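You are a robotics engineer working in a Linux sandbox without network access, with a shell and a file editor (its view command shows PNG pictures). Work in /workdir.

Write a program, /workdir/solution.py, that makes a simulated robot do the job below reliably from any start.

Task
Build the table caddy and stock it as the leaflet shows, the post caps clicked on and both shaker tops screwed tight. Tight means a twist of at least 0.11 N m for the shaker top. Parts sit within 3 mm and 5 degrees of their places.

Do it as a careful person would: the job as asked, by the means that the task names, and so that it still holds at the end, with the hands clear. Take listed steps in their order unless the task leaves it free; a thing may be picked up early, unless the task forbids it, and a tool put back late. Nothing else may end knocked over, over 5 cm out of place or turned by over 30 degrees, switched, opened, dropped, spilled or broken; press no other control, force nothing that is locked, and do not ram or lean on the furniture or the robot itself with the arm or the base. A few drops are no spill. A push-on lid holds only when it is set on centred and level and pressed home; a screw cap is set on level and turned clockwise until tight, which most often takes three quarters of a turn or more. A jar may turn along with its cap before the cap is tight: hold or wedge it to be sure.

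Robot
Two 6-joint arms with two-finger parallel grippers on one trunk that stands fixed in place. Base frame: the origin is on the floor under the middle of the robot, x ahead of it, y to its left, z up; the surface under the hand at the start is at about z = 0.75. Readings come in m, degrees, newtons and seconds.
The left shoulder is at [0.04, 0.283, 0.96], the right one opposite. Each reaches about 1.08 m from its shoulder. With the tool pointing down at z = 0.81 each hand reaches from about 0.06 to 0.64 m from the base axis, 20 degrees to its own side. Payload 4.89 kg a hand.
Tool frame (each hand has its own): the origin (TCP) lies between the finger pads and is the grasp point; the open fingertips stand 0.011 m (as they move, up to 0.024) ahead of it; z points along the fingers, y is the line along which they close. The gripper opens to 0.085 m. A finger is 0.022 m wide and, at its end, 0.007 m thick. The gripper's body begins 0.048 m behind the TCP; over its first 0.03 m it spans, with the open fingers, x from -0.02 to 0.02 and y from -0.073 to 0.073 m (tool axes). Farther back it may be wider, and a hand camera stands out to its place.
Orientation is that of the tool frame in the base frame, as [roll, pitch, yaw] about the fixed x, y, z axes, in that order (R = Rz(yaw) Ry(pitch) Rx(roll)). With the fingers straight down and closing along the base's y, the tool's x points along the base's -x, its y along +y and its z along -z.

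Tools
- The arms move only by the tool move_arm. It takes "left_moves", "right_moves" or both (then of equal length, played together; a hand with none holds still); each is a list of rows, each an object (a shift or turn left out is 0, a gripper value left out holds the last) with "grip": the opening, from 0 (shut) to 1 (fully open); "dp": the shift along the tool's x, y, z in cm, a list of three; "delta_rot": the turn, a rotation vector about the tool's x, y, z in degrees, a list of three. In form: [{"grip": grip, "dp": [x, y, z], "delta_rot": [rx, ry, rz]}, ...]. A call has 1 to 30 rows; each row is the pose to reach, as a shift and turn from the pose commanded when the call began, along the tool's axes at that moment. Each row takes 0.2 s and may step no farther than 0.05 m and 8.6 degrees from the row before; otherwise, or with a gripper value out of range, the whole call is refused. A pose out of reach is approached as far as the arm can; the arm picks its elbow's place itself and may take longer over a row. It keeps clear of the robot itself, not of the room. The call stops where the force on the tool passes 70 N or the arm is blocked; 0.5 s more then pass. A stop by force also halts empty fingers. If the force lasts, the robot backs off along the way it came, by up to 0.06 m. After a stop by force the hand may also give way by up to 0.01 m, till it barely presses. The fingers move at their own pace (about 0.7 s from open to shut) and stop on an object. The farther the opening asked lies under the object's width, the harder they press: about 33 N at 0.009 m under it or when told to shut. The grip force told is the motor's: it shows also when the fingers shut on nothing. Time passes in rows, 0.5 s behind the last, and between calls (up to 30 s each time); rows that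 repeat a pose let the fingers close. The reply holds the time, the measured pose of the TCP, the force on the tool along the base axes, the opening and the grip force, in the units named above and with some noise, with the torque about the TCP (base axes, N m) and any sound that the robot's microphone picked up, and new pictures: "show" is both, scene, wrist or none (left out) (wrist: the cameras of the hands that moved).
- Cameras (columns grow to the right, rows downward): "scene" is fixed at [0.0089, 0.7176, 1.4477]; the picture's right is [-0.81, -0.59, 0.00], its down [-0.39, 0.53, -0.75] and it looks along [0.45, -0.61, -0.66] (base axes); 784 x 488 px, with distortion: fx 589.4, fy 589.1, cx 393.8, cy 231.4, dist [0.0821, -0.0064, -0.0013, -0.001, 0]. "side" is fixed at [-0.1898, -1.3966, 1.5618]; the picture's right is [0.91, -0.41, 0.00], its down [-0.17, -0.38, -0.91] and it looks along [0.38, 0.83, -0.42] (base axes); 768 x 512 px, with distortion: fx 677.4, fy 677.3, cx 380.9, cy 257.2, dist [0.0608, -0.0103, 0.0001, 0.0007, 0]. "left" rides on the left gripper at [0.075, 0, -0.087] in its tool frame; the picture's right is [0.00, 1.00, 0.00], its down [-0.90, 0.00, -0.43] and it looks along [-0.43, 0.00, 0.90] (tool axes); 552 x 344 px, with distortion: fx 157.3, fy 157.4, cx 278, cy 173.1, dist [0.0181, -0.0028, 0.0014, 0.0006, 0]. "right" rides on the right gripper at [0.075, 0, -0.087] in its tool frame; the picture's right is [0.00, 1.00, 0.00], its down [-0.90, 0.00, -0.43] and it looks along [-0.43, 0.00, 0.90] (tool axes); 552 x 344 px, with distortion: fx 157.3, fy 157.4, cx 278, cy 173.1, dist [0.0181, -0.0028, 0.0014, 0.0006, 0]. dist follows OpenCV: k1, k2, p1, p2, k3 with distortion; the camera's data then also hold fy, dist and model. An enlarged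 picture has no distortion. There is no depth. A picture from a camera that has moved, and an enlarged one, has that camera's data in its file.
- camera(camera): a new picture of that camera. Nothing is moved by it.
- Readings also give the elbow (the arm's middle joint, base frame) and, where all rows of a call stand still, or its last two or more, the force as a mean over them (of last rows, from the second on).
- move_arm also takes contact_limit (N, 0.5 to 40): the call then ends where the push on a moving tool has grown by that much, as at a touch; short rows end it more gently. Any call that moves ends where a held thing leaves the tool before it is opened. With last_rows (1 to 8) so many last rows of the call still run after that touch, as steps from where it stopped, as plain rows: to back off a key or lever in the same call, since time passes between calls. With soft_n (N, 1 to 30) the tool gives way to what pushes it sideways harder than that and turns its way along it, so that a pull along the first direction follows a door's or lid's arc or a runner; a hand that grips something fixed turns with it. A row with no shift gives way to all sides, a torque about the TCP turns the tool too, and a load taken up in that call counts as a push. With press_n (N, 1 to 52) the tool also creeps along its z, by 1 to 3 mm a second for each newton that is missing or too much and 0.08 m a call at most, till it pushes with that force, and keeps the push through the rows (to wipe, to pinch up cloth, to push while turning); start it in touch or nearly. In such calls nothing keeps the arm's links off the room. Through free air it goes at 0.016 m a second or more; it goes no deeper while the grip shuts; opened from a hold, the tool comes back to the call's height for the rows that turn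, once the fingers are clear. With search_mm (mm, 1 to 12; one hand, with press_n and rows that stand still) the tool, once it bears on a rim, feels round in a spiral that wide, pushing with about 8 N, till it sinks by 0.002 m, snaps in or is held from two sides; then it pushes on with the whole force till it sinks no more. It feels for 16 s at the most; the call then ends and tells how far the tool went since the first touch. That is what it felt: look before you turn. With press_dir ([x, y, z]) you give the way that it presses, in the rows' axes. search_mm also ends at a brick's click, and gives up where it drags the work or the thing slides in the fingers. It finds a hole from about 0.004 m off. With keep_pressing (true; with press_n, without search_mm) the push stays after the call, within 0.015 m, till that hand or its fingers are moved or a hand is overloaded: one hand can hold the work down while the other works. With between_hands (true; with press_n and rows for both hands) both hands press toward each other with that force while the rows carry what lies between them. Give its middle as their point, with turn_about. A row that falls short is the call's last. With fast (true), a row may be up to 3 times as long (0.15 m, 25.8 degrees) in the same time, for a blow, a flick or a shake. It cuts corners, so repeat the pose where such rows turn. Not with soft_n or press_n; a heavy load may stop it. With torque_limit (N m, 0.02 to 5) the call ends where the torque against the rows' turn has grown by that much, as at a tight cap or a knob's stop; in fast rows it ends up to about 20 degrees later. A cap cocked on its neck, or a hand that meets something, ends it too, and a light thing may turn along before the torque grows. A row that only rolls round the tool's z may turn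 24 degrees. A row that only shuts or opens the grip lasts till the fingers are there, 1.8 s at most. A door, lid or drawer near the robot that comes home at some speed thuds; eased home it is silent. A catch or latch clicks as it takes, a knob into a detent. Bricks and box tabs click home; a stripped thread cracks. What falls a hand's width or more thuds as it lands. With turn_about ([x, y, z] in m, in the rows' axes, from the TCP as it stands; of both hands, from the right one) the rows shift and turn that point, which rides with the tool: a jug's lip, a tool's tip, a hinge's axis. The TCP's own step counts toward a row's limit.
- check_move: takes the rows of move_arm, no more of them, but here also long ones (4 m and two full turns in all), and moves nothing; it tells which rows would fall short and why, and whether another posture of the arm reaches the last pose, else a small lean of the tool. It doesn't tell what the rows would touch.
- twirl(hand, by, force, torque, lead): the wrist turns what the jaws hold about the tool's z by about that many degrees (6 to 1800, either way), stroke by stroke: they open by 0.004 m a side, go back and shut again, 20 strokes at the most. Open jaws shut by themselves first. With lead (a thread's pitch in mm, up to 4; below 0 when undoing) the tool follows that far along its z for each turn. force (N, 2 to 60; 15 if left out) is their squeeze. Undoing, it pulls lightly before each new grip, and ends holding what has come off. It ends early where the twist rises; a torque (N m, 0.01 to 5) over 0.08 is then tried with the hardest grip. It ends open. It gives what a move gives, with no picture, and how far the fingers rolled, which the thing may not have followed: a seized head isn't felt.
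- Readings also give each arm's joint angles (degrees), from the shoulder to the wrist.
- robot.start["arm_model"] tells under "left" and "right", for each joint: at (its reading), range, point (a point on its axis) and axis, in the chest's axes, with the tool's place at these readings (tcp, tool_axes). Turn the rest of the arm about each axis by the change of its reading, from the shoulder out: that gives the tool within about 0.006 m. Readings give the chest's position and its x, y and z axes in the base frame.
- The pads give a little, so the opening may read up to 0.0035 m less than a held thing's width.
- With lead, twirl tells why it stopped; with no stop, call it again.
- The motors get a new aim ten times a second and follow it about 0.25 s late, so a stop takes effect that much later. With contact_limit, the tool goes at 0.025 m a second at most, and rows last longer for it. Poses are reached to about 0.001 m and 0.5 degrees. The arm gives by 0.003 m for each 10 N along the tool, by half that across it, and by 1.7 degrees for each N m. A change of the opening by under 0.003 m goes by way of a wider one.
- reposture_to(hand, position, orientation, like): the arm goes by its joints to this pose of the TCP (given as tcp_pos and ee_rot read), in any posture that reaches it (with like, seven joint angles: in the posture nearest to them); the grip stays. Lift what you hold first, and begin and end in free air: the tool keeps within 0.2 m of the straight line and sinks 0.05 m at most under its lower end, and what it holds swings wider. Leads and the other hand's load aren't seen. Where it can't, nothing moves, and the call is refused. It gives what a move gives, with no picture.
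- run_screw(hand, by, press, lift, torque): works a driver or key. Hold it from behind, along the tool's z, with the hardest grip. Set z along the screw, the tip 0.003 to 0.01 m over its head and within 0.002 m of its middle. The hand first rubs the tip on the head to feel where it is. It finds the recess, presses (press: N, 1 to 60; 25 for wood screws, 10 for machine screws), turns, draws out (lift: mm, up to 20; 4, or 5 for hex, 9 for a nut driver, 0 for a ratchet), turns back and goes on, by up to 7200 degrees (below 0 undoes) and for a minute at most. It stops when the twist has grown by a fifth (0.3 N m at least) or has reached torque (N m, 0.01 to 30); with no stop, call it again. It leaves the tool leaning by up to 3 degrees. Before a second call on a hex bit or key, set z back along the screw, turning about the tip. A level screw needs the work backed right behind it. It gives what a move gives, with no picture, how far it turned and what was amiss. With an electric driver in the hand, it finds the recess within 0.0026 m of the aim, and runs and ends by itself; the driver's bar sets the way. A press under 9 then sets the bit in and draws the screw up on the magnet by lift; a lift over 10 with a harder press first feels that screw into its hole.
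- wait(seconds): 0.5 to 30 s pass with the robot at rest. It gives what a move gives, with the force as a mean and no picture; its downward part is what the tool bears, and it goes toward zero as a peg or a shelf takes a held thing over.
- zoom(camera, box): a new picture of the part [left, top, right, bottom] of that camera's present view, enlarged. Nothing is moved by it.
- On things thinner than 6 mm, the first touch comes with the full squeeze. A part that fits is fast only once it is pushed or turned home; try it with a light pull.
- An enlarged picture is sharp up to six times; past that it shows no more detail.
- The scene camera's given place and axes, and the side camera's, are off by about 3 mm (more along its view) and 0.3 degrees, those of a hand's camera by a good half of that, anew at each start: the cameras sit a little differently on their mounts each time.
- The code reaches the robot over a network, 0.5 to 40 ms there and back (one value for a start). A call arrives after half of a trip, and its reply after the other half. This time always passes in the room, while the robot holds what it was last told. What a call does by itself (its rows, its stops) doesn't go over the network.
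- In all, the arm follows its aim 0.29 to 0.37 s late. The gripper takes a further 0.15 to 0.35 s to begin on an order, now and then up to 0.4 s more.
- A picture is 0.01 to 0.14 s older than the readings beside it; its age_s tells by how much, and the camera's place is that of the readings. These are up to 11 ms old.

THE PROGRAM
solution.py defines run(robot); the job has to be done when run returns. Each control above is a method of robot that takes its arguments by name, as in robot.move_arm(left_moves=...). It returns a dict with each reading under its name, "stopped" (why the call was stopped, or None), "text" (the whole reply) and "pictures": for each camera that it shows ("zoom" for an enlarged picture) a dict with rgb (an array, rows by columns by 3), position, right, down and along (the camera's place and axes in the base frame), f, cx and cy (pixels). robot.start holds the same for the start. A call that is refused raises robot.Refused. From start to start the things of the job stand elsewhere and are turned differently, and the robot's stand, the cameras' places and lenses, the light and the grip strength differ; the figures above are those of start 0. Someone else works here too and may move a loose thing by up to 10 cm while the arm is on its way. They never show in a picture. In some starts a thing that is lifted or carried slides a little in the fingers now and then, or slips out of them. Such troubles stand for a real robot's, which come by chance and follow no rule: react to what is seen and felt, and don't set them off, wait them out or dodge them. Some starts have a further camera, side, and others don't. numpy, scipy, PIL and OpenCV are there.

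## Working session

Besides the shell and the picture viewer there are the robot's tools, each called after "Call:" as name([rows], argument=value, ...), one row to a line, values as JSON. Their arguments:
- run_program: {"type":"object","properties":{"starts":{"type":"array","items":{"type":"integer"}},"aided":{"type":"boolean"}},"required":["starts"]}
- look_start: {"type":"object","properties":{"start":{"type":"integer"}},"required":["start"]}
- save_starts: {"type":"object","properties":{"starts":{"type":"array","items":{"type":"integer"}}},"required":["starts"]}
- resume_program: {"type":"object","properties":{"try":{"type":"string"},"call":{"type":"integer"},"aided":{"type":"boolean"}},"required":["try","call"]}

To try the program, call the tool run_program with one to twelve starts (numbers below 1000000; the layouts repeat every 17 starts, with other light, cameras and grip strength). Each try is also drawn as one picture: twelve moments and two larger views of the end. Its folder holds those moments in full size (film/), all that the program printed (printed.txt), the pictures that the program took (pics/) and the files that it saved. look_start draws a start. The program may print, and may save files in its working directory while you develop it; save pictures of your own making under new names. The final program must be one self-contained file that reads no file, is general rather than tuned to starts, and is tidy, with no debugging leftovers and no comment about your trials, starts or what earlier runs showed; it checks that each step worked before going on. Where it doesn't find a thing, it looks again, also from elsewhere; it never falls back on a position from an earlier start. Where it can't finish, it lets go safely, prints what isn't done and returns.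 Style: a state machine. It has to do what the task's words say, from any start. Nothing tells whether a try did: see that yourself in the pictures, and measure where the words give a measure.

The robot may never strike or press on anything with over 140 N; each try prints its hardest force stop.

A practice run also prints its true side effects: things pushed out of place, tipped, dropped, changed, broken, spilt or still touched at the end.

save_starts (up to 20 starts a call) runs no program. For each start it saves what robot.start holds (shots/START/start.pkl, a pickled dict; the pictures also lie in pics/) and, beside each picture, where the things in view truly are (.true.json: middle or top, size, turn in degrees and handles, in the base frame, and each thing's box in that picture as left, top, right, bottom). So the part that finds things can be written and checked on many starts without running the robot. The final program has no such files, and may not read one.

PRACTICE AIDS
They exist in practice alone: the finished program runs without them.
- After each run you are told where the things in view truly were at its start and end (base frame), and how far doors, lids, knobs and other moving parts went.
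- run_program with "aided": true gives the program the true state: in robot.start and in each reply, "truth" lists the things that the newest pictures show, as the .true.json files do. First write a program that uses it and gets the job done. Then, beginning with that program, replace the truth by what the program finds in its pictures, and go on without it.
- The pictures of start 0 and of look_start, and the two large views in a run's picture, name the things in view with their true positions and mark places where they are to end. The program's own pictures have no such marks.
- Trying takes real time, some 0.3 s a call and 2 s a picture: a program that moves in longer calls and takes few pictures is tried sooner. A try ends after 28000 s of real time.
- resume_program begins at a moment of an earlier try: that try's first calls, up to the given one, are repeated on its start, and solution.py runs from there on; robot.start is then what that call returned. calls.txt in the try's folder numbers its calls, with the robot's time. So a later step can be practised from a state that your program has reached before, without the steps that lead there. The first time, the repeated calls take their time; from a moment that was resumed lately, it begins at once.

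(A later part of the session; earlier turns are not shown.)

```bash
cd /workdir && cat dev/src/50_arm.py dev/src/60_world.py
```

```text
# ---------------------------------------------------------------------- arms

OPEN = 0.085
LIMB = 0.065


def fingertip(width):
    """How far the fingertips stand ahead of the TCP at this opening."""
    return np.sqrt(0.0575 ** 2 - (0.037 - (0.0854 - width) / 2) ** 2) - 0.033


@functools.cache
def finger_shape(opening):
    """The two fingers at an opening in whole millimetres."""
    shape, inner, tip = Shape(), opening / 2, fingertip(opening * MM) / MM
    for side in (-1, 1):
        for half, thick, near, far in [(11, 7.5, 0, 5), (11, 10.5, 5, 7.5), (11, 13.5, 7.5, 37), (14, 18, 37, 40.5), (15.5, 34, 40.5, 58)]:
            shape.block((-half, side * inner, tip - near), (half, side * (inner + thick), tip - far))
        shape.block((-19.5, side * (inner - 3), tip - 44), (19.5, side * (inner + 14), -50))
        shape.block((-11.5, side * inner, tip - 58), (11.5, side * min(inner + 44, 73), -55))
    return shape.finish()


def palm_shape():
    """The gripper's body, with the camera and its bracket."""
    shape = Shape(8)
    for low, high in [((-20, -50, -48), (20, 50, -100)), ((-11.5, -73, -55), (11.5, 73, -95)), ((-57, -17, -85), (-31, 17, -125)),
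                      ((62, -15, -85), (98, 15, -118)), ((30, -10, -100), (80, 10, -150))]:
        shape.block(low, high)
    shape.cylinder(39, -230, -88)
    return shape.finish()


PALM = palm_shape()


def hand(width):
    """The hand at an opening, as (shape, pose in the tool frame) pairs."""
    return [(finger_shape(int(round(width / MM))), np.eye(4)), (PALM, np.eye(4))]


class Arm:
    """One arm: its kinematics, and moves along paths given in the base frame."""

    LIMITS = np.array([(-120, 120), (-38, 100), (18, 156), (-50, 255), (28, 152), (-170, 170)])
    SCATTER = np.diag([1.0 * MM] * 3 + [0.0026] * 3) ** 2

    def __init__(self, link, name):
        self.link, self.name, self.side = link, name, 1 if name == "left" else -1
        model = link.readings["arm_model"][name]
        points, axis = np.array(model["point"]) + link.readings["chest position"], np.array(model["axis"][1])
        self.shoulder = points[0]
        self.upper, self.fore = (norm(np.cross(points[b] - points[a], axis)) for a, b in ((1, 3), (3, 4)))
        self.offset = (points[5] - points[0]) @ axis
        self.knuckle = norm((points[6] - points[5])[:2])
        self.tool = points[5, 2] - link.readings[name + "_tcp_pos"][2]
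        self.aim, self.doubt = self.tcp, 0.1 * self.SCATTER
        self.rest = moved(DOWN, (0.42, 0.3 * self.side, 1.1))
        self.parking = moved(DOWN, (0.38, 0.55 * self.side, 1.1))
        self.camera = Camera()
        self.load = None

    def reading(self, what):
        return np.array(self.link.readings[f"{self.name}_{what}"], float)

    @property
    def tcp(self):
        return pose(Rotation.from_euler("xyz", self.reading("ee_rot"), degrees=True).as_matrix(), self.reading("tcp_pos"))

    @property
    def width(self):
        return float(self.reading("gripper_width"))

    @property
    def force(self):
        return self.reading("contact_force")

    @property
    def moment(self):
        return self.reading("moment")

    @property
    def parked(self):
        return norm((self.aim - self.parking)[:3, 3]) < 0.02

    def posture(self, T):
        """Joint angles (degrees) for tool poses, and the bends of the arm from shoulder to wrist."""
        z = T[..., :3, 2]
        wrist = T[..., :3, 3] - self.tool * z
        out = wrist - self.shoulder
        swivel = np.arctan2(out[..., 1], out[..., 0]) - np.arcsin(np.clip(self.offset / norm(out[..., :2]), -1, 1))
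        ahead = np.stack([np.cos(swivel), np.sin(swivel), 0 * swivel], -1)
        across = np.cross(Z, ahead)
        link = unit(np.cross(z, across))
        r, h = np.sum((out - self.knuckle * link) * ahead, -1), (out - self.knuckle * link)[..., 2]
        bend = np.arccos(np.clip((r * r + h * h - self.upper ** 2 - self.fore ** 2) / (2 * self.upper * self.fore), -1, 1))
        lean = np.arctan2(r, h) - np.arctan2(self.fore * np.sin(bend), self.upper + self.fore * np.cos(bend))
        pitch = lean + bend + np.arctan2(link[..., 2], np.sum(link * ahead, -1))
        splay = math.pi / 2 + self.side * np.arcsin(np.clip(np.sum(z * across, -1), -1, 1))
        back = -T[..., :3, 0]
        roll = self.side * np.arctan2(-np.sum(np.cross(link, back) * z, -1), np.sum(link * back, -1))
        elbow = self.shoulder + self.upper * (np.sin(lean)[..., None] * ahead + np.cos(lean)[..., None] * Z)
        inner = wrist - self.knuckle * link
        aside = self.offset * across
        chain = np.stack([self.shoulder + aside, elbow + aside, elbow, inner - aside, inner, wrist], -2)
        return np.degrees(np.stack([-self.side * swivel, lean, bend, pitch, splay, roll], -1)), chain

    def slack(self, T):
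        """Degrees to the nearest joint limit; below 0 where a pose is out of reach or near the trunk."""
        joints, chain = self.posture(T)
        slack = np.minimum(joints - self.LIMITS[:, 0], self.LIMITS[:, 1] - joints).min(-1)
        wrist = chain[..., 4:, :]
        return np.where(np.all(wrist[..., 0] > np.where(wrist[..., 2] < 1.1, 0.165, 0.11), -1), slack, -1)

    def limbs(self, T):
        """The centres of spheres of radius LIMB that cover the arm from shoulder to wrist."""
        chain, marks = self.posture(T)[1], np.r_[np.linspace(0, 1, 7), 1.5, np.linspace(2, 3, 7), 3.5, 4, 4.5, 5]
        first = np.minimum(marks.astype(int), 4)
        return chain[..., first, :] + (marks - first)[:, None] * (chain[..., first + 1, :] - chain[..., first, :])

    def body(self, width=None):
        """The hand and what it holds, as (shape, pose in the tool frame) pairs."""
        return hand(self.width if width is None else width) + ([(self.load.kind.shape, self.load.held)] if self.load else [])

    def arc(self, A, B):
        """Poses along the straight line from A to B, turning the way that the wrist allows."""
        ends = self.posture(np.stack([A, B]))[0][:, 5]
        tip = swing(A[:3, 2], B[:3, 2])
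        count = 1 + int(max(norm(B[:3, 3] - A[:3, 3]) / 0.015, abs(ends[1] - ends[0]) / 4, norm(tip) / 0.05))
        share = np.arange(1, count + 1)[:, None] / count
        path = pose(rotation(share * tip) @ A[:3, :3], A[:3, 3] + share * (B[:3, 3] - A[:3, 3]))
        roll = ends[0] + share[:, 0] * (ends[1] - ends[0])
        return path @ spin(Z, self.side * (self.posture(path)[0][:, 5] - roll))

    def _rows(self, path, step):
        """The poses of a path, respaced to rows of at most step metres and 8 degrees."""
        path = np.concatenate([[self.aim], path])
        cost = np.maximum(norm(np.diff(path[:, :3, 3], axis=0)) / step, angle_between(path[:-1], path[1:]) / 8)
        marks = np.concatenate([[0], np.cumsum(cost + 1e-9)])
        places = np.interp(np.linspace(0, marks[-1], 1 + math.ceil(marks[-1]))[1:], marks, np.arange(len(path)))
        starts = np.minimum(places.astype(int), len(path) - 2)
        return [blend(path[k], path[k + 1], place - k) for k, place in zip(starts, places)]

    def row(self, T):
        local = inv(self.aim) @ T
        return {"dp": list(local[:3, 3] * 100), "delta_rot": list(np.degrees(turn_between(np.eye(4), local)))}

    def play(self, poses, width=None, **options):
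        """One row for each pose.  Tells whether the move ran to its end."""
        while poses:
            count = max(1, np.argmax(np.append(angle_between(self.aim, np.array(poses[:30])) > 170, True)))
            part, poses, before = poses[:count], poses[count:], self.aim
            rows = [self.row(T) for T in part]
            if width is not None:
                rows[0]["grip"] = float(np.clip(width / OPEN, 0, 1))
            reply = self.link.call("move_arm", **{self.name + "_moves": rows}, **options)
            self.aim = trued(part[-1])
            pressing = "press_n" in options
            short = not pressing and (norm((self.tcp - self.aim)[:3, 3]) > 0.012 or angle_between(self.tcp, self.aim) > 4)
            if reply["stopped"] or pressing or short:
                self.aim, self.doubt = self.tcp, self.SCATTER
            elif norm((self.aim - before)[:3, 3]) > 0.015 and norm(self.force) < 4:
                self._track((self.aim - before)[:3, 3])
            if self.load:
                self.load.pose = self.tcp @ self.load.held
                if self.width < self.load.grasp.width - 4 * MM:
                    raise Trouble(f"the {self.drop().kind.name} slipped out of the fingers")
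            if reply["stopped"] or short:
                return False
        return True

    def _track(self, way):
        """Rows count from the commanded pose, which no reading gives: a Kalman filter follows it by where the tool arrives."""
        carry = np.eye(6)
        carry[:3, 3:] = np.cross(way, np.eye(3))
        doubt = carry @ self.doubt @ carry.T + 0.01 * self.SCATTER
        gain = doubt @ np.linalg.inv(doubt + self.SCATTER)
        error = gain @ np.r_[(self.tcp - self.aim)[:3, 3], turn_between(self.aim, self.tcp)]
        self.aim, self.doubt = moved(turned(self.aim, error[3:], self.aim[:3, 3]), error[:3]), doubt - gain @ doubt

    def follow(self, *legs, width=None, step=0.045, rest=1, **options):
        """Move along the legs (poses, or stacks of poses), with a short pause between them."""
        poses, start = [], self.aim
        for leg in legs:
            poses += poses[-1:] + self._rows(np.reshape(leg, (-1, 4, 4)), step)
            self.aim = poses[-1]
        self.aim = start
        return self.play(poses + poses[-1:] * rest, width, **options)

    def ease(self, goal, limit, step=0.004):
        """Move straight to a pose, stopping at a touch.  Gives the distance by which that fell short."""
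        return 0.0 if self.follow(goal, step=step, rest=0, contact_limit=limit) else norm((self.tcp - goal)[:3, 3])

    def inch(self, T, rows=3):
        """A small step, with a steady reading at its end.  The joints stick, so the next step makes up for part of the miss."""
        self.play([T] * rows)
        self.aim, self.doubt = blend(self.aim, self.tcp, 0.45), self.SCATTER

    def settle(self, T):
        """Make up for what the last move missed a pose by."""
        for _ in range(4):
            if norm((self.tcp - T)[:3, 3]) > 1.1 * MM:
                self.inch(T, 1)

    def sink_to(self, goal):
        """Come down to a pose slowly and exactly.  Tells whether the way was free."""
        if self.ease(moved(goal, 3.3 * MM * Z), 4):
            return False
        for above, rows in ((2.2, 1), (1.1, 1), (0, 3)):
            self.inch(moved(goal, above * MM * Z), rows)
        return True

    def grip(self, width):
        self.play([self.aim], width)
        return self.width

    def drop(self):
        """Note that the hand no longer holds its load."""
        part, self.load = self.load, None
        part.sure = False
        return part


class Link:
    """The calls to the robot, with the newest readings and what was heard."""

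    def __init__(self, robot):
        self.robot, self.readings, self.heard = robot, dict(robot.start), []

    def call(self, name, **arguments):
        reply = getattr(self.robot, name)(**arguments)
        self.readings.update(reply)
        self.heard += [line for line in reply["text"].splitlines() if line.startswith("heard")]
        return reply



# ------------------------------------------------------- the model of the table

class Part:
    """A thing on the table: where it is believed to be, whether that is sure, how it is held, and on which seat it sits."""

    def __init__(self, kind, T):
        self.kind, self.pose, self.sure, self.grasp, self.seat, self.failures = kind, T, False, None, None, 0

    @property
    def loose(self):
        return self.seat is None and self.kind not in FLAT

    @property
    def held(self):
        return inv(self.grasp.tool)

    @property
    def middle(self):
        return at(self.pose, self.kind.shape.middle)

    @property
    def hull(self):
        return apply(self.pose, self.kind.shape.hull)

    def gap(self, other, limit):
        return self.kind.shape.gap(other.kind.shape, (inv(self.pose) @ other.pose)[None], limit)[0]


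def footprint(points, margin):
    """The cells of GRID that lie under the points' convex hull, grown by a margin (or shrunk, if that is negative)."""
    mask = np.zeros(GRID.shape[:2], np.uint8)
    cv2.fillConvexPoly(mask, cv2.convexHull(np.column_stack(cells(points)[::-1]).astype(np.int32)), 1)
    outside, inside = (cv2.distanceTransform(image, cv2.DIST_L2, 5) * CELL for image in (1 - mask, mask))
    return outside - inside <= margin


class World:
    """The parts, the clutter around them and the two arms; it tells how much room a move has."""

    LAYERS = 84

    def __init__(self, arms):
        self.arms, self.parts, self.heights, self.clutter = arms, [], np.zeros(GRID.shape[:2]), None
        self.table, self.wanted = np.zeros(GRID.shape[:2], bool), None
        self.note_relief()

    def other(self, arm):
        return self.arms[arm is self.arms[0]]

    def shapes(self, *ignore):
        return [(part.kind.shape, part.pose) for part in self.parts if part not in ignore]

    def note_relief(self, heights=np.nan):
        """Whatever rises from the table is clutter, unless a known part accounts for it.  Where things stand, there is table."""
        self.heights = np.where(np.isnan(heights), self.heights, heights)
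        clutter = self.heights.copy()
        for part in self.parts:
            if part.sure or part.kind in (MAT, EMPTY_RACK):
                self.table[cells(part.hull)] = True
            if part.kind is not MAT:
                own = footprint(part.hull, 0.02) & (self.heights < part.hull[:, 2].max() - TABLE + 0.03)
                clutter[own] = 0
                self.heights[own & part.sure] = 0
        clutter = ndimage.grey_opening(np.where(clutter > 0.018, clutter, 0), 3)
        if not np.array_equal(clutter, self.clutter):
            leaflet = np.maximum.accumulate((clutter > 0.15) & (GRID[..., 0] > 0.62))
            filled = np.arange(self.LAYERS) * CELL < np.maximum(clutter, 0.25 * leaflet)[..., None]
            filled[0, 0, 0] = True
            self.table |= (clutter > 0) & (np.abs(GRID[..., 0] - 0.68) < 0.12)
            self.clutter, self.room = clutter, (ndimage.distance_transform_edt(~filled) * CELL - CELL / 2).astype(np.float32)

    def free_spots(self, part):
        """Some level places for the part, first those that have room all round, suit both arms and are far from a wanted part."""
        radius, levels = norm(part.kind.shape.high[:2]), np.zeros(GRID.shape[:2])
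        free, vacant = footprint(GRID[self.table], -radius - 0.01), self.room[..., 0] > 0.01
        for thing in self.parts:
            if thing.kind is MAT:
                inside = footprint(thing.hull, -radius - 0.004)
                free &= inside | ~footprint(thing.hull, radius + 0.008)
                levels[inside] = MAT_TOP
            elif thing is not part:
                vacant &= ~footprint(thing.hull, 0)
        room = ndimage.distance_transform_edt(vacant) * CELL - radius
        usable, chosen = free & (room > 0.012), []
        spots = (GRID + levels[..., None] * Z)[usable]
        costs = norm(spots - (0.46, 0, TABLE)) - 4 * np.minimum(room[usable], 0.07)
        if self.wanted not in (None, part):
            costs -= 6 * np.minimum(norm(spots - self.wanted.middle), radius + 0.13)
        spots = spots[np.argsort(costs)]
        while len(spots) and len(chosen) < 8:
            chosen.append(spots[0])
            spots = spots[norm(spots - spots[0]) > 0.06]
        return chosen

    def corner(self):
        """The table stands in a corner.  The arms keep to a smaller x and y than these, short of its walls; the rack needs more room."""
        return 0.92, max([0.69] + [part.middle[1] + 0.35 for part in self.parts if part.kind is EMPTY_RACK])

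    def room_at(self, points):
        """The distance of points from the table, the walls and the clutter."""
        above = points[..., 2] - TABLE
        layer = np.clip(np.round(above / CELL).astype(int), 0, self.LAYERS - 1)
        clutter = self.room[(*cells(points), layer)] + np.maximum(above - self.LAYERS * CELL, 0)
        return np.min([above, clutter, *(wall - points[..., k] for k, wall in enumerate(self.corner()))], 0)

    def gap(self, body, poses, ignore=(), limit=0.03):
        """For each tool pose, the least gap between the body and the things on the table, up to a limit."""
        gaps = np.full(len(poses), limit)
        for shape, offset in body:
            placed = poses @ offset
            gaps = np.minimum(gaps, self.room_at(apply(placed, np.vstack([shape.probes[::5], shape.hull]))).min(-1))
            for obstacle, T in self.shapes(*ignore):
                gaps = np.minimum(gaps, obstacle.gap(shape, inv(T) @ placed, limit))
        return gaps

    def elbow_room(self, arm, body, poses, other_pose=None, limit=0.04):
        """For each tool pose, the least gap to the other arm, and from this arm's limbs to the clutter."""
        other = self.other(arm)
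        there = other.aim if other_pose is None else other_pose
        mine, theirs = arm.limbs(poses), other.limbs(there)
        gaps = np.minimum(norm(mine[:, :, None] - theirs).min((1, 2)) - 2 * LIMB, self.room_at(mine).min(1) - LIMB)
        for shape, offset in body:
            gaps = np.minimum(gaps, shape.nearest(apply(inv(poses @ offset), theirs), LIMB + limit) - LIMB)
        for obstacle, T in other.body():
            gaps = np.minimum(gaps, obstacle.nearest((mine - (there @ T)[:3, 3]) @ (there @ T)[:3, :3], LIMB + limit) - LIMB)
            for shape, offset in body:
                gaps = np.minimum(gaps, obstacle.gap(shape, inv(there @ T) @ poses @ offset, limit))
        return gaps

    def route(self, arm, goal, width=None):
        """Legs that take the arm to the goal: up, across clear of everything, and down.  None if there is no way."""
        start, body, loads = arm.aim, arm.body(max(arm.width, width or 0)), [a.load for a in self.arms]
        ends = np.minimum(self.gap(body, np.stack([start, goal]), loads), self.elbow_room(arm, body, np.stack([start, goal])))
        if ends[1] < 3 * MM:
            return None
        for margin, detour in itertools.product((0.028, 0.012), (False, True)):
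            for height in [0, *np.arange(0.88, 1.2, 0.04)]:
                up, over = (moved(T, Z * max(height - T[2, 3], 0)) for T in (start, goal))
                vias = [pose(arm.rest[:3, :3], [*arm.rest[:2, 3], max(up[2, 3], over[2, 3])])] * detour
                across = [arm.arc(A, B) for A, B in itertools.pairwise([up, *vias, over])]
                legs = [(arm.arc(start, up), min(ends[0], margin) - 2 * MM), (np.concatenate(across), margin),
                        (arm.arc(over, goal), min(ends[1], margin) - 2 * MM)]
                if (all(arm.slack(leg).min() > min(0, arm.slack(start)) - 0.01 for leg, _ in legs)
                        and all(self.gap(body, leg, loads).min() > least for leg, least in legs)
                        and all(self.elbow_room(arm, body, leg).min() > least for leg, least in legs)):
                    return [legs[0][0]] * int(up[2, 3] > start[2, 3]) + across + [legs[2][0]] * int(over[2, 3] > goal[2, 3])
        return None
```

```bash
cd /workdir && cat dev/src/65_moves.py dev/src/67_finder.py dev/src/70_grasp.py
```

```text
# ------------------------------------------------------------ moving and looking

def bearings(elevations, every=30):
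    """Unit vectors all round, at the given elevations (degrees)."""
    return np.array([at(spin(Z, azimuth) @ spin(Y, -elevation), X) for elevation in elevations for azimuth in range(0, 360, every)])


OVERHEAD, ASLANT = bearings((78, 64)), bearings((55, 42), 15)


class Body:
    """The robot's two arms and cameras, moved with regard to the model of the table."""

    def __init__(self, robot):
        self.link = Link(robot)
        self.arms = self.left, self.right = Arm(self.link, "left"), Arm(self.link, "right")
        self.world = World(self.arms)

    def handiest(self, point):
        """The two arms, first the one on the side of the point."""
        return self.arms if point[1] > 0.03 else self.arms[::-1]

    def travel(self, arm, goal, width=None, rest=1):
        """Take the arm to a pose through free air; the other arm makes way if it must."""
        legs, other = self.world.route(arm, goal, width), self.world.other(arm)
        if legs is None and not other.load:
            self.park(other)
            legs = self.world.route(arm, goal, width)
        if legs is None:
            raise Trouble(f"the {arm.name} arm found no way")
        if not arm.follow(*legs, width=width, rest=rest):
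            raise Trouble(f"the {arm.name} arm was stopped on its way")

    def park(self, arm):
        if not arm.parked:
            legs = self.world.route(arm, arm.parking)
            if legs is None or not arm.follow(*legs, rest=0):
                raise Trouble(f"the {arm.name} arm cannot get out of the way")

    def zoom(self, arm, box):
        picture = self.link.call("zoom", camera=arm.name, box=[float(edge) for edge in box])["pictures"]["zoom"]
        other = self.world.other(arm)
        screens = [(hand(arm.width)[0][0], arm.tcp), *((shape, other.tcp @ T) for shape, T in hand(other.width))]
        return View(picture, arm.camera, arm.tcp, screens)

    def peek(self, arm, point, radius):
        """An enlarged picture of a ball about a point, from where the hand is."""
        local = at(inv(arm.tcp @ CAMERA), point)
        ray = local[:2] / local[2]
        half = FRAME / 2 / np.clip(FRAME[1] / 2 * local[2] / (FOCAL * radius * math.hypot(1, ray[1])), 1, 6)
        centre = np.clip(FOCAL * ray * (1 + 0.018 * ray @ ray) + FRAME / 2 + (2, 1), half, FRAME - half)
        return self.zoom(arm, [*(centre - half), *(centre + half)])

    def stations(self, arm, point, radius, directions, distances, leans=(0, 25)):
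        """Reachable tool poses from which the camera has the ball about a point in the free part of its picture."""
        directions, distances = np.asarray(directions), np.asarray(distances, float)
        eyes = (point + distances[:, None, None] * directions).reshape(-1, 1, 1, 3)
        tips = unit(np.cross(-Z, point - eyes)) * np.radians(leans)[:, None, None]
        R = rotation(tips.reshape(-1, 3)).reshape(len(eyes), -1, 1, 3, 3) @ (spin(Z, np.arange(0, 360, 15)) @ DOWN)[:, :3, :3]
        sight = ((point - eyes)[..., None, :] @ R)[..., 0, :]
        ahead, aside = (np.degrees(np.arctan2(sight[..., k], sight[..., 2])) for k in (0, 1))
        spread = np.degrees(np.arctan(radius / sight[..., 2]))
        poses = pose(R, eyes - R @ CAMERA[:3, 3])[(np.abs(ahead + 3) < np.maximum(24 - spread, 6)) & (np.abs(aside) < 60 - spread)]
        return poses[arm.slack(poses) > 4]

    def effort(self, arm, poses):
        """About how many rows it takes to get to each pose."""
        roll = np.abs(arm.posture(poses)[0][..., 5] - arm.posture(arm.aim)[0][5])
        lean = np.degrees(norm(swing(arm.aim[:3, 2], poses[..., :3, 2])))
        return np.maximum(norm(poses[..., :3, 3] - arm.aim[:3, 3]) / 0.045, (roll + lean) / 8) + 40 / np.clip(arm.slack(poses), 2, 20)

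    def has_room(self, arm, T, margin=0.029):
        """Whether the arm can stand at a pose.  The other arm makes way if it is free, and needs room to go down if not."""
        other, body = self.world.other(arm), arm.body()
        theirs = [other.aim, moved(other.aim, -0.1 * Z)] if other.load else [other.parking]
        return (self.world.gap(body, T[None], [a.load for a in self.arms])[0] > margin
                and all(self.world.elbow_room(arm, body, T[None], there)[0] > margin for there in theirs))

    def in_sight(self, eye, points, ignore=()):
        """The share of the points that nothing hides from the eye."""
        rays = points[:, None] + np.linspace(0.12, 1, 25)[:, None] * (eye - points)[:, None]
        hidden = self.world.room_at(rays).min(1) < 0
        for shape, T in self.world.shapes(*ignore):
            if norm(at(T, shape.middle) - rays).min() < shape.reach + 0.01:
                hidden |= shape.hides(at(inv(T), eye), apply(inv(T), points))
        for arm in self.arms:
            if norm(at(arm.aim, CAMERA[:3, 3]) - eye) > 0.01 and arm.load:
                for shape, T in hand(arm.width):
                    hidden |= shape.hides(at(inv(arm.aim @ T), eye), apply(inv(arm.aim @ T), points))
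        return 1 - hidden.mean()

    def go_to_see(self, points, radius, directions, distances, ignore=()):
        """Bring a free hand's camera to the handiest place from which the points are in plain sight.  Gives its arm, if any."""
        middle, found = (points.min(0) + points.max(0)) / 2, []
        for arm in self.handiest(middle):
            if arm.load or max((entry[0] for entry in found), default=0) > 0.7:
                continue
            poses, tried = self.stations(arm, middle, radius, directions, distances), []
            for T in poses[np.argsort(self.effort(arm, poses) + 0.1 * (180 - tilt(poses)))][:400]:
                eye = at(T, CAMERA[:3, 3])
                if all(norm(eye - other) > MM for other in tried) and self.has_room(arm, T):
                    tried.append(eye)
                    found.append((self.in_sight(eye, points, ignore), arm, T))
                    if found[-1][0] > 0.9 or len(tried) > 20:
                        break
        for _, arm, T in sorted(found, key=lambda entry: -entry[0])[:4]:
            try:
                self.travel(arm, T, rest=2)
                return arm
            except Trouble:
                pass
        return None

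    def posts(self, arm, base):
        """Close pictures of those posts of the base that the camera has in its field."""
        points = apply(base.pose, np.array([(a * POST[0], b * POST[1], 60) for a, b in CORNERS]) * MM)
        local = apply(inv(arm.tcp @ CAMERA), points)
        inside = np.all(np.abs(local[:, :2]) * FOCAL < local[:, 2:] * (FRAME / 2 - 10), 1)
        return [self.peek(arm, point, 0.03) for point in points[inside]]

    def calibrate(self, base):
        """Find how both cameras sit on their mounts, and the base's exact place, from widely differing views of its posts."""
        views = []
        for arm in self.arms[::-1]:
            poses = self.stations(arm, at(base.pose, 0.07 * Z), 0.03, bearings((60,)), (0.23, 0.27, 0.45), (0, 30))
            poses = poses[arm.slack(poses) > 8]
            looks = np.hstack([5 * at(poses, CAMERA[:3, 3]), poses[:, :3, 0], poses[:, :3, 2]])
            novelty, taken = 9 - 0.01 * self.effort(arm, poses), 0
            while taken < 5 and novelty.max() > 0:
                k = novelty.argmax()
                novelty[k] = 0
                if self.has_room(arm, poses[k]):
                    self.travel(arm, poses[k], rest=2)
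                    views += self.posts(arm, base)
                    novelty, taken = np.minimum(novelty, norm(looks - looks[k])), taken + 1
        return fit(BASE.shape, base.pose, views, freedom((3, 3, 0.3), (0.01, 0.01, 2)), self.world.shapes(base),
                   (20, 14, 10, 6, 4, 3, 3), [arm.camera for arm in self.arms])


# ------------------------------------------------------ keeping track of the parts

KIT = {CARTON: 1, WAD: 1, CHILLI: 1, PICKS: 1, SALT: 1, PEPPER: 1, TOP: 2, CAP: 4}
SWEEPS = (0.53, 0.4, 0.66)


class Finder(Body):
    """Finding the parts, and measuring how they lie: on the table, in the hand and in the caddy."""

    def __init__(self, robot):
        super().__init__(robot)
        self.base = Part(BASE, spin(Z, -90))
        self.parts = self.world.parts
        self.parts.append(self.base)

    def loose(self, *kinds):
        return [part for part in self.parts if part.loose and part.kind in kinds]

    def screens(self, part):
        """What may hide a part: all others but those that are merely suspected."""
        return self.world.shapes(part, *(other for other in self.loose(*KIT) if not other.sure))

    def sweep(self, x, y=None):
        """Look down from a row of places across the whole table, or about y.  Gives the pictures and the relief."""
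        rows = [(arm, 0.04 + arm.side * np.arange(-0.04, 0.61, 0.08)) for arm in self.arms]
        if y is not None:
            rows = [(self.handiest((x, y))[0], y + np.arange(-0.2, 0.21, 0.08))]
        sweeps = []
        for arm, ys in rows:
            self.park(self.world.other(arm))
            R = (spin(Z, 90 * arm.side) @ DOWN)[:3, :3]
            poses = pose(R, np.outer(ys, Y) + (x, 0, 1.24) - R @ CAMERA[:3, 3])
            sweeps.append([])
            for T in poses[arm.slack(poses) > 2]:
                if self.has_room(arm, T, 0.02):
                    self.travel(arm, T, rest=2)
                    sweeps[-1].append(self.zoom(arm, (140, 0, 416, 172)))
            if y is None:
                arm.camera.cast = np.median(np.vstack([view.hues[::4, 150:400:4, :2] for view in sweeps[-1]]), (0, 1))
        heights = relief(sweeps)
        self.world.note_relief(heights)
        return sum(sweeps, []), heights

    def move_caddy(self, T):
        """Take the base to be at a new pose, with all that sits on it."""
        change, self.base.pose = T @ inv(self.base.pose), T
        for part in self.parts:
            if part.seat is not None:
                part.pose = change @ part.pose

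    def find_base(self):
        """Sweep the table till the base is found.  Gives the last sweep."""
        before = self.base.pose
        for x in SWEEPS:
            views, heights = self.sweep(x)
            for _, T in detect(BASE, views, heights, [], 2):
                self.move_caddy(min(T, T @ spin(Z, 180), key=lambda S: angle_between(S, before)))
                self.world.note_relief()
                result = self.calibrate(self.base)
                if result.support > 0.35:
                    self.move_caddy(result.pose)
                    self.base.sure = True
                    return views, heights
        raise Trouble("the base is not to be seen")

    def take_stock(self, views, heights):
        """Put on the model what a sweep shows of the rack, the mat and the loose parts."""
        for kind, tries in ((FULL_RACK, 3), (MAT, 1)):
            for _, T in detect(kind, views, heights, [], tries)[:1]:
                T = fit(kind.shape, T, facing(views, T[:3, 3], 6), freedom((4, 4, 0.3), (0.01, 0.01, 2)), (), (6, 4, 3, 2)).pose
                self.parts += [Part(MAT, T)] if kind is MAT else [Part(EMPTY_RACK, T), *(Part(board, T @ seat(x, y, 8)) for board, x, y in RACK)]
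        for kind, count in KIT.items():
            taken = [(part.kind.shape, part.pose) for part in self.parts if part.loose]
            self.parts += [Part(kind, T) for _, T in detect(kind, views, heights, taken, count + 4)[:count]]
        self.world.note_relief()

    def study(self, part):
        """Look closely at a loose part from two sides.  If it is not there, it is struck from the model."""
        kind, views = part.kind, []
        radius = max(0.05, kind.shape.reach * (0.75 if kind in BOARDS else 1) + 0.012)
        points = apply(part.pose, kind.inside[:8]) * (1, 1, 0) + part.hull[:, 2].max() * Z
        for side in (1, -1):
            if kind in BOARDS and tilt(part.pose) < 45:
                directions = [way for way in bearings((62,), 15) if side * way @ part.pose[:3, 1] > 0.35]
            else:
                directions = [way for way in OVERHEAD if all(way @ unit(view.eye - part.middle) < 0.92 for view in views)]
            arm = self.go_to_see(points, radius, directions, (0.26, 0.33), [part])
            views += [self.peek(arm, part.middle, radius)] if arm else []
        if views:
            result = identify(kind, part.pose, views, self.screens(part))
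            part.pose = result.pose
            rivals = [other for other in self.parts if other is not part and other.kind not in FLAT and other.gap(part, MM) < -5 * MM]
            part.sure = (result.support > 0.42 and result.count > 30 and not any(other.sure for other in rivals)
                         and (kind in BOARDS or colouring(kind, part.pose, views) > 0.25))
        for phantom in rivals if part.sure else [part]:
            self.parts.remove(phantom)
        self.world.note_relief()
        return part.sure

    def seek(self, kind, near=None):
        """Sweep the table, first near a point, till a further part of the kind is found and confirmed."""
        rows, misses = [(x, None) for x in SWEEPS], []
        if near is not None:
            rows.insert(0, (np.clip(near[0], *SWEEPS[1:]), np.clip(near[1], -0.4, 0.4)))
        for row in rows:
            views, heights = self.sweep(*row)
            taken = [(part.kind.shape, part.pose) for part in self.parts if part.kind not in FLAT and (part.sure or part.kind is kind)]
            suspects = [Part(kind, T) for _, T in detect(kind, views, heights, taken, 9)]
            for part in [part for part in suspects if all(norm(part.middle - miss) > 0.015 for miss in misses)][:3]:
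                misses.append(part.middle)
                self.parts.append(part)
                if self.study(part):
                    return part
        raise Trouble(f"a {kind.name} is not to be found")

    def confirm(self, part):
        """The part, measured afresh if there is any doubt; or another of its kind, if it has gone."""
        if part.sure or self.study(part):
            return part
        found = self.seek(part.kind, part.middle)
        found.failures = part.failures
        return found

    def still_there(self, arm, part, point, radius=0.05):
        """Whether a last look, from where the hand is, shows the part's edges near a point where they are expected."""
        view = self.peek(arm, point, radius)
        result = fit(part.kind.shape, part.pose, [view], freedom((2, 2, 0.1), (0.1, 0.1, 2)), self.screens(part), (10, 6, 4, 3))
        return result.count < 12 or (result.support > 0.3 and norm(at(result.pose @ inv(part.pose), point) - point) < 2.5 * MM)

    def caddy_views(self, arm):
        return [self.peek(arm, at(self.base.pose, (x, 0, 0.055)), 0.095) for x in (-0.065, 0.065)]

    def refit_base(self, views):
        result = fit(BASE.shape, self.base.pose, views, freedom((2, 2, 0.05), (0.01, 0.01, 1)), self.screens(self.base), (12, 8, 5, 3, 3))
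        if result.support < 0.25:
            self.base.sure = False
            raise Trouble("the base is not where it was")
        self.move_caddy(result.pose)

    def refit_load(self, arm, watcher=None):
        """Measure how the load sits in the fingers, by the hand's own camera and by that of a watching arm."""
        part = arm.load
        shape, lookers = part.kind.shape, [looker for looker in (arm, watcher) if looker]
        views = [self.peek(looker, part.middle, shape.reach + 0.012) for looker in lookers]
        free = freedom((3, 0.3, 3), (0.2, 3, 0.2), arm.tcp)
        starts = [part.pose, breed(part.kind, part.pose[None], views, 2 * free, resting=False)[1]]
        result = best_fit(shape, starts, views, free, self.screens(part), (14, 8, 5, 3))
        if result.support > 0.3:
            part.pose, part.grasp = result.pose, part.grasp._replace(tool=inv(result.pose) @ arm.tcp)

    def watch(self, part, also=np.zeros((0, 3))):
        """Bring the free hand's camera to where it sees a face of the held part, and some further points.  Gives its arm, if any."""
        points = np.vstack([apply(part.pose, part.kind.inside[:8]), also])
        directions = ASLANT[np.abs(ASLANT @ part.pose[:3, 1]) > 0.35]
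        return self.go_to_see(points, 0.09, directions, (0.32, 0.42), [part, self.base])

    def view_caddy(self, parts):
        """Pictures of the caddy and close ones of some parts in it, from both sides of its handle.  The base is measured afresh."""
        views, close, all_round = [], [], np.vstack([bearings((66,), 15), bearings((55,), 15)])
        for side in (1, -1):
            points = apply(self.base.pose, [(x, side * 0.03, 0.09) for x in (-0.1, -0.075, 0.075, 0.1)])
            directions = all_round[side * all_round @ self.base.pose[:3, 1] > 0.25]
            if arm := self.go_to_see(points, 0.09, directions, (0.3, 0.38), [part for part in self.parts if not part.loose]):
                views += self.caddy_views(arm)
                close += [self.peek(arm, part.middle + 0.02 * Z, part.kind.shape.reach) for part in parts]
        self.refit_base(views)
        return close or views

    def examine(self, part, views):
        """Measure a part in the caddy.  Tells whether it is there at all."""
        nominal = self.base.pose @ part.seat
        starts, reaches = [nominal], (7, 5, 3, 2)
        if part.kind in POTS:
            starts, reaches = nominal @ spin(Z, np.array([0, -7, 7, -14, 14, -21, 21, -28, 28])), (15, 9, 5, 3, 2)
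        elif part.kind in PACKS:
            starts, reaches = [nominal @ shift(x * MM, y * MM) for x, y in ((0, 0), (4, 0), (-4, 0), (0, 4), (0, -4))], (9, 5, 3, 2)
        elif part.kind is DIVIDER:
            starts = nominal @ spin(Z, np.array([0, -7, 7]))
        result = best_fit(part.kind.shape, starts, views, freedom((2, 2, 0.3), (0.05, 0.05, 3), nominal), self.screens(part), reaches)
        if result.count > 20:
            part.pose = result.pose
        return result.count <= 20 or result.support > 0.3

    def found_seated(self, part):
        """Whether a close look shows a part in its place in the caddy after all; if not, it counts as loose again."""
        seat, part.seat, part.sure = part.seat, None, False
        if self.study(part) and norm((part.pose - self.base.pose @ seat)[:3, 3]) < 0.009 and tilt(part.pose) < 5:
            part.seat = seat
            part.pose = min(part.pose @ turns(part.kind), key=lambda T: angle_between(T, self.base.pose @ seat))
        return part.seat is not None


# --------------------------------------------------------------------- grasps

Grasp = collections.namedtuple("Grasp", "tool width poise")
Plan = collections.namedtuple("Plan", "cost arm grasp tool opening")


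def pinch(point, width, bite, lean=0, poise=np.eye(4)):
    """A grasp from above that closes along a part's y, its fingertips reaching past a point by bite (all in mm).

    The hand leans towards the part's x by so many degrees.  Poise is the part's pose, relative to
    its seat, at which it is let go."""
    tool = shift(*np.array(point) * MM) @ spin(Y, lean) @ DOWN @ shift(z=bite * MM - fingertip(width * MM))
    return Grasp(tool, width * MM, poise)


def both_ways(grasps):
    return [grasp._replace(tool=grasp.tool @ spin(Z, turn)) for grasp in grasps for turn in (0, 180)]


def corner_pinch(kind, tip, rise, depth, lean=13):
    """The handle leaves the fingers only an upper corner of a pack, which is tipped outwards to offer more of it."""
    length, width, height = (kind.shape.high - kind.shape.low) / MM
    poise = shift(x=0.5 * MM, z=rise * MM) @ turned(np.eye(4), np.radians(tip) * Y, length / 2 * MM * X)
    grasp = pinch((49.3, 0, height + rise - depth), width, 0, lean)
    return Grasp(inv(poise) @ grasp.tool @ shift(x=-0.011), grasp.width, poise)


POT_PINCHES = both_ways([pinch((x, 0, SHOULDER), 40.8, 7.3, lean) for x, lean in ((0, 0), (3, 0), (4, 10))])
SETTING_GRASPS = {
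    LONG: both_ways([pinch((x, 0, 55), 5, 24) for x in (0, 74, 84)]),
    END: both_ways([pinch((x, 0, 55), 5, 24) for x in (0, 25)]),
    HANDLE: [pinch((0, 0, 150), 5, 44)],
    DIVIDER: both_ways([pinch((x, 0, 55), 5, bite, lean) for x, bite, lean in ((25, 22, 20), (28, 13, 0))]),
    CAP: [pinch((x, 0, 14.5), 24, bite, lean) for x, bite, lean in ((0, 11, 0), (0, 8, 0), (3, 7, 20), (-3, 7, -20))],
    TOP: [pinch((0, 0, 16.3), 35, 10)],
    WAD: both_ways([corner_pinch(WAD, 2.5, 1.5, 20), corner_pinch(WAD, 2.8, 6, 20)]),
    CARTON: both_ways([corner_pinch(CARTON, 4.2, 13.5, 10), corner_pinch(CARTON, 4.5, 17, 11)]),
    **dict.fromkeys(POTS, POT_PINCHES),
    SHAKER: [grasp._replace(tool=spin(Z, turn) @ grasp.tool) for grasp in [pinch((0, 0, TIGHT + 16.3), 35, 10)] for turn in range(0, 90, 15)]}


def turns(kind):
    """The turns about its upright axis that leave a part as it was."""
    return spin(Z, np.arange(0, 360, 15 if kind in LIDS else 90 if kind in POTS else 180))


@functools.cache
def any_grasps(kind):
    """Grasps from all sides, across each extent of a part that the fingers can span."""
    centre, half, _ = kind.shape.solids[0]
    grasps = []
    for closing, first in [(Y, -Z)] + [(Z, Y)] * (kind in (*BOARDS, CARTON)):
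        width, shifts = 2 * half @ closing, [0] if half[0] < 0.04 else [0, 0.028 - half[0], half[0] - 0.028]
        for way, x in itertools.product(at(spin(closing, np.arange(0, 360, 22.5)), first), shifts):
            point = centre + x * X
            depth = np.min((half + np.sign(way) * (point - centre)) / np.maximum(np.abs(way), 1e-6))
            for bite in depth + np.array([1.3 - 2.5 * max(way[2], 0), 4]) * MM if kind in LIDS or depth < 0.008 else (0.011, 0.024):
                grasps.append(Grasp(frame(closing, way, point + way * (bite - depth - fingertip(width))), width, np.eye(4)))
    return both_ways(grasps)
```

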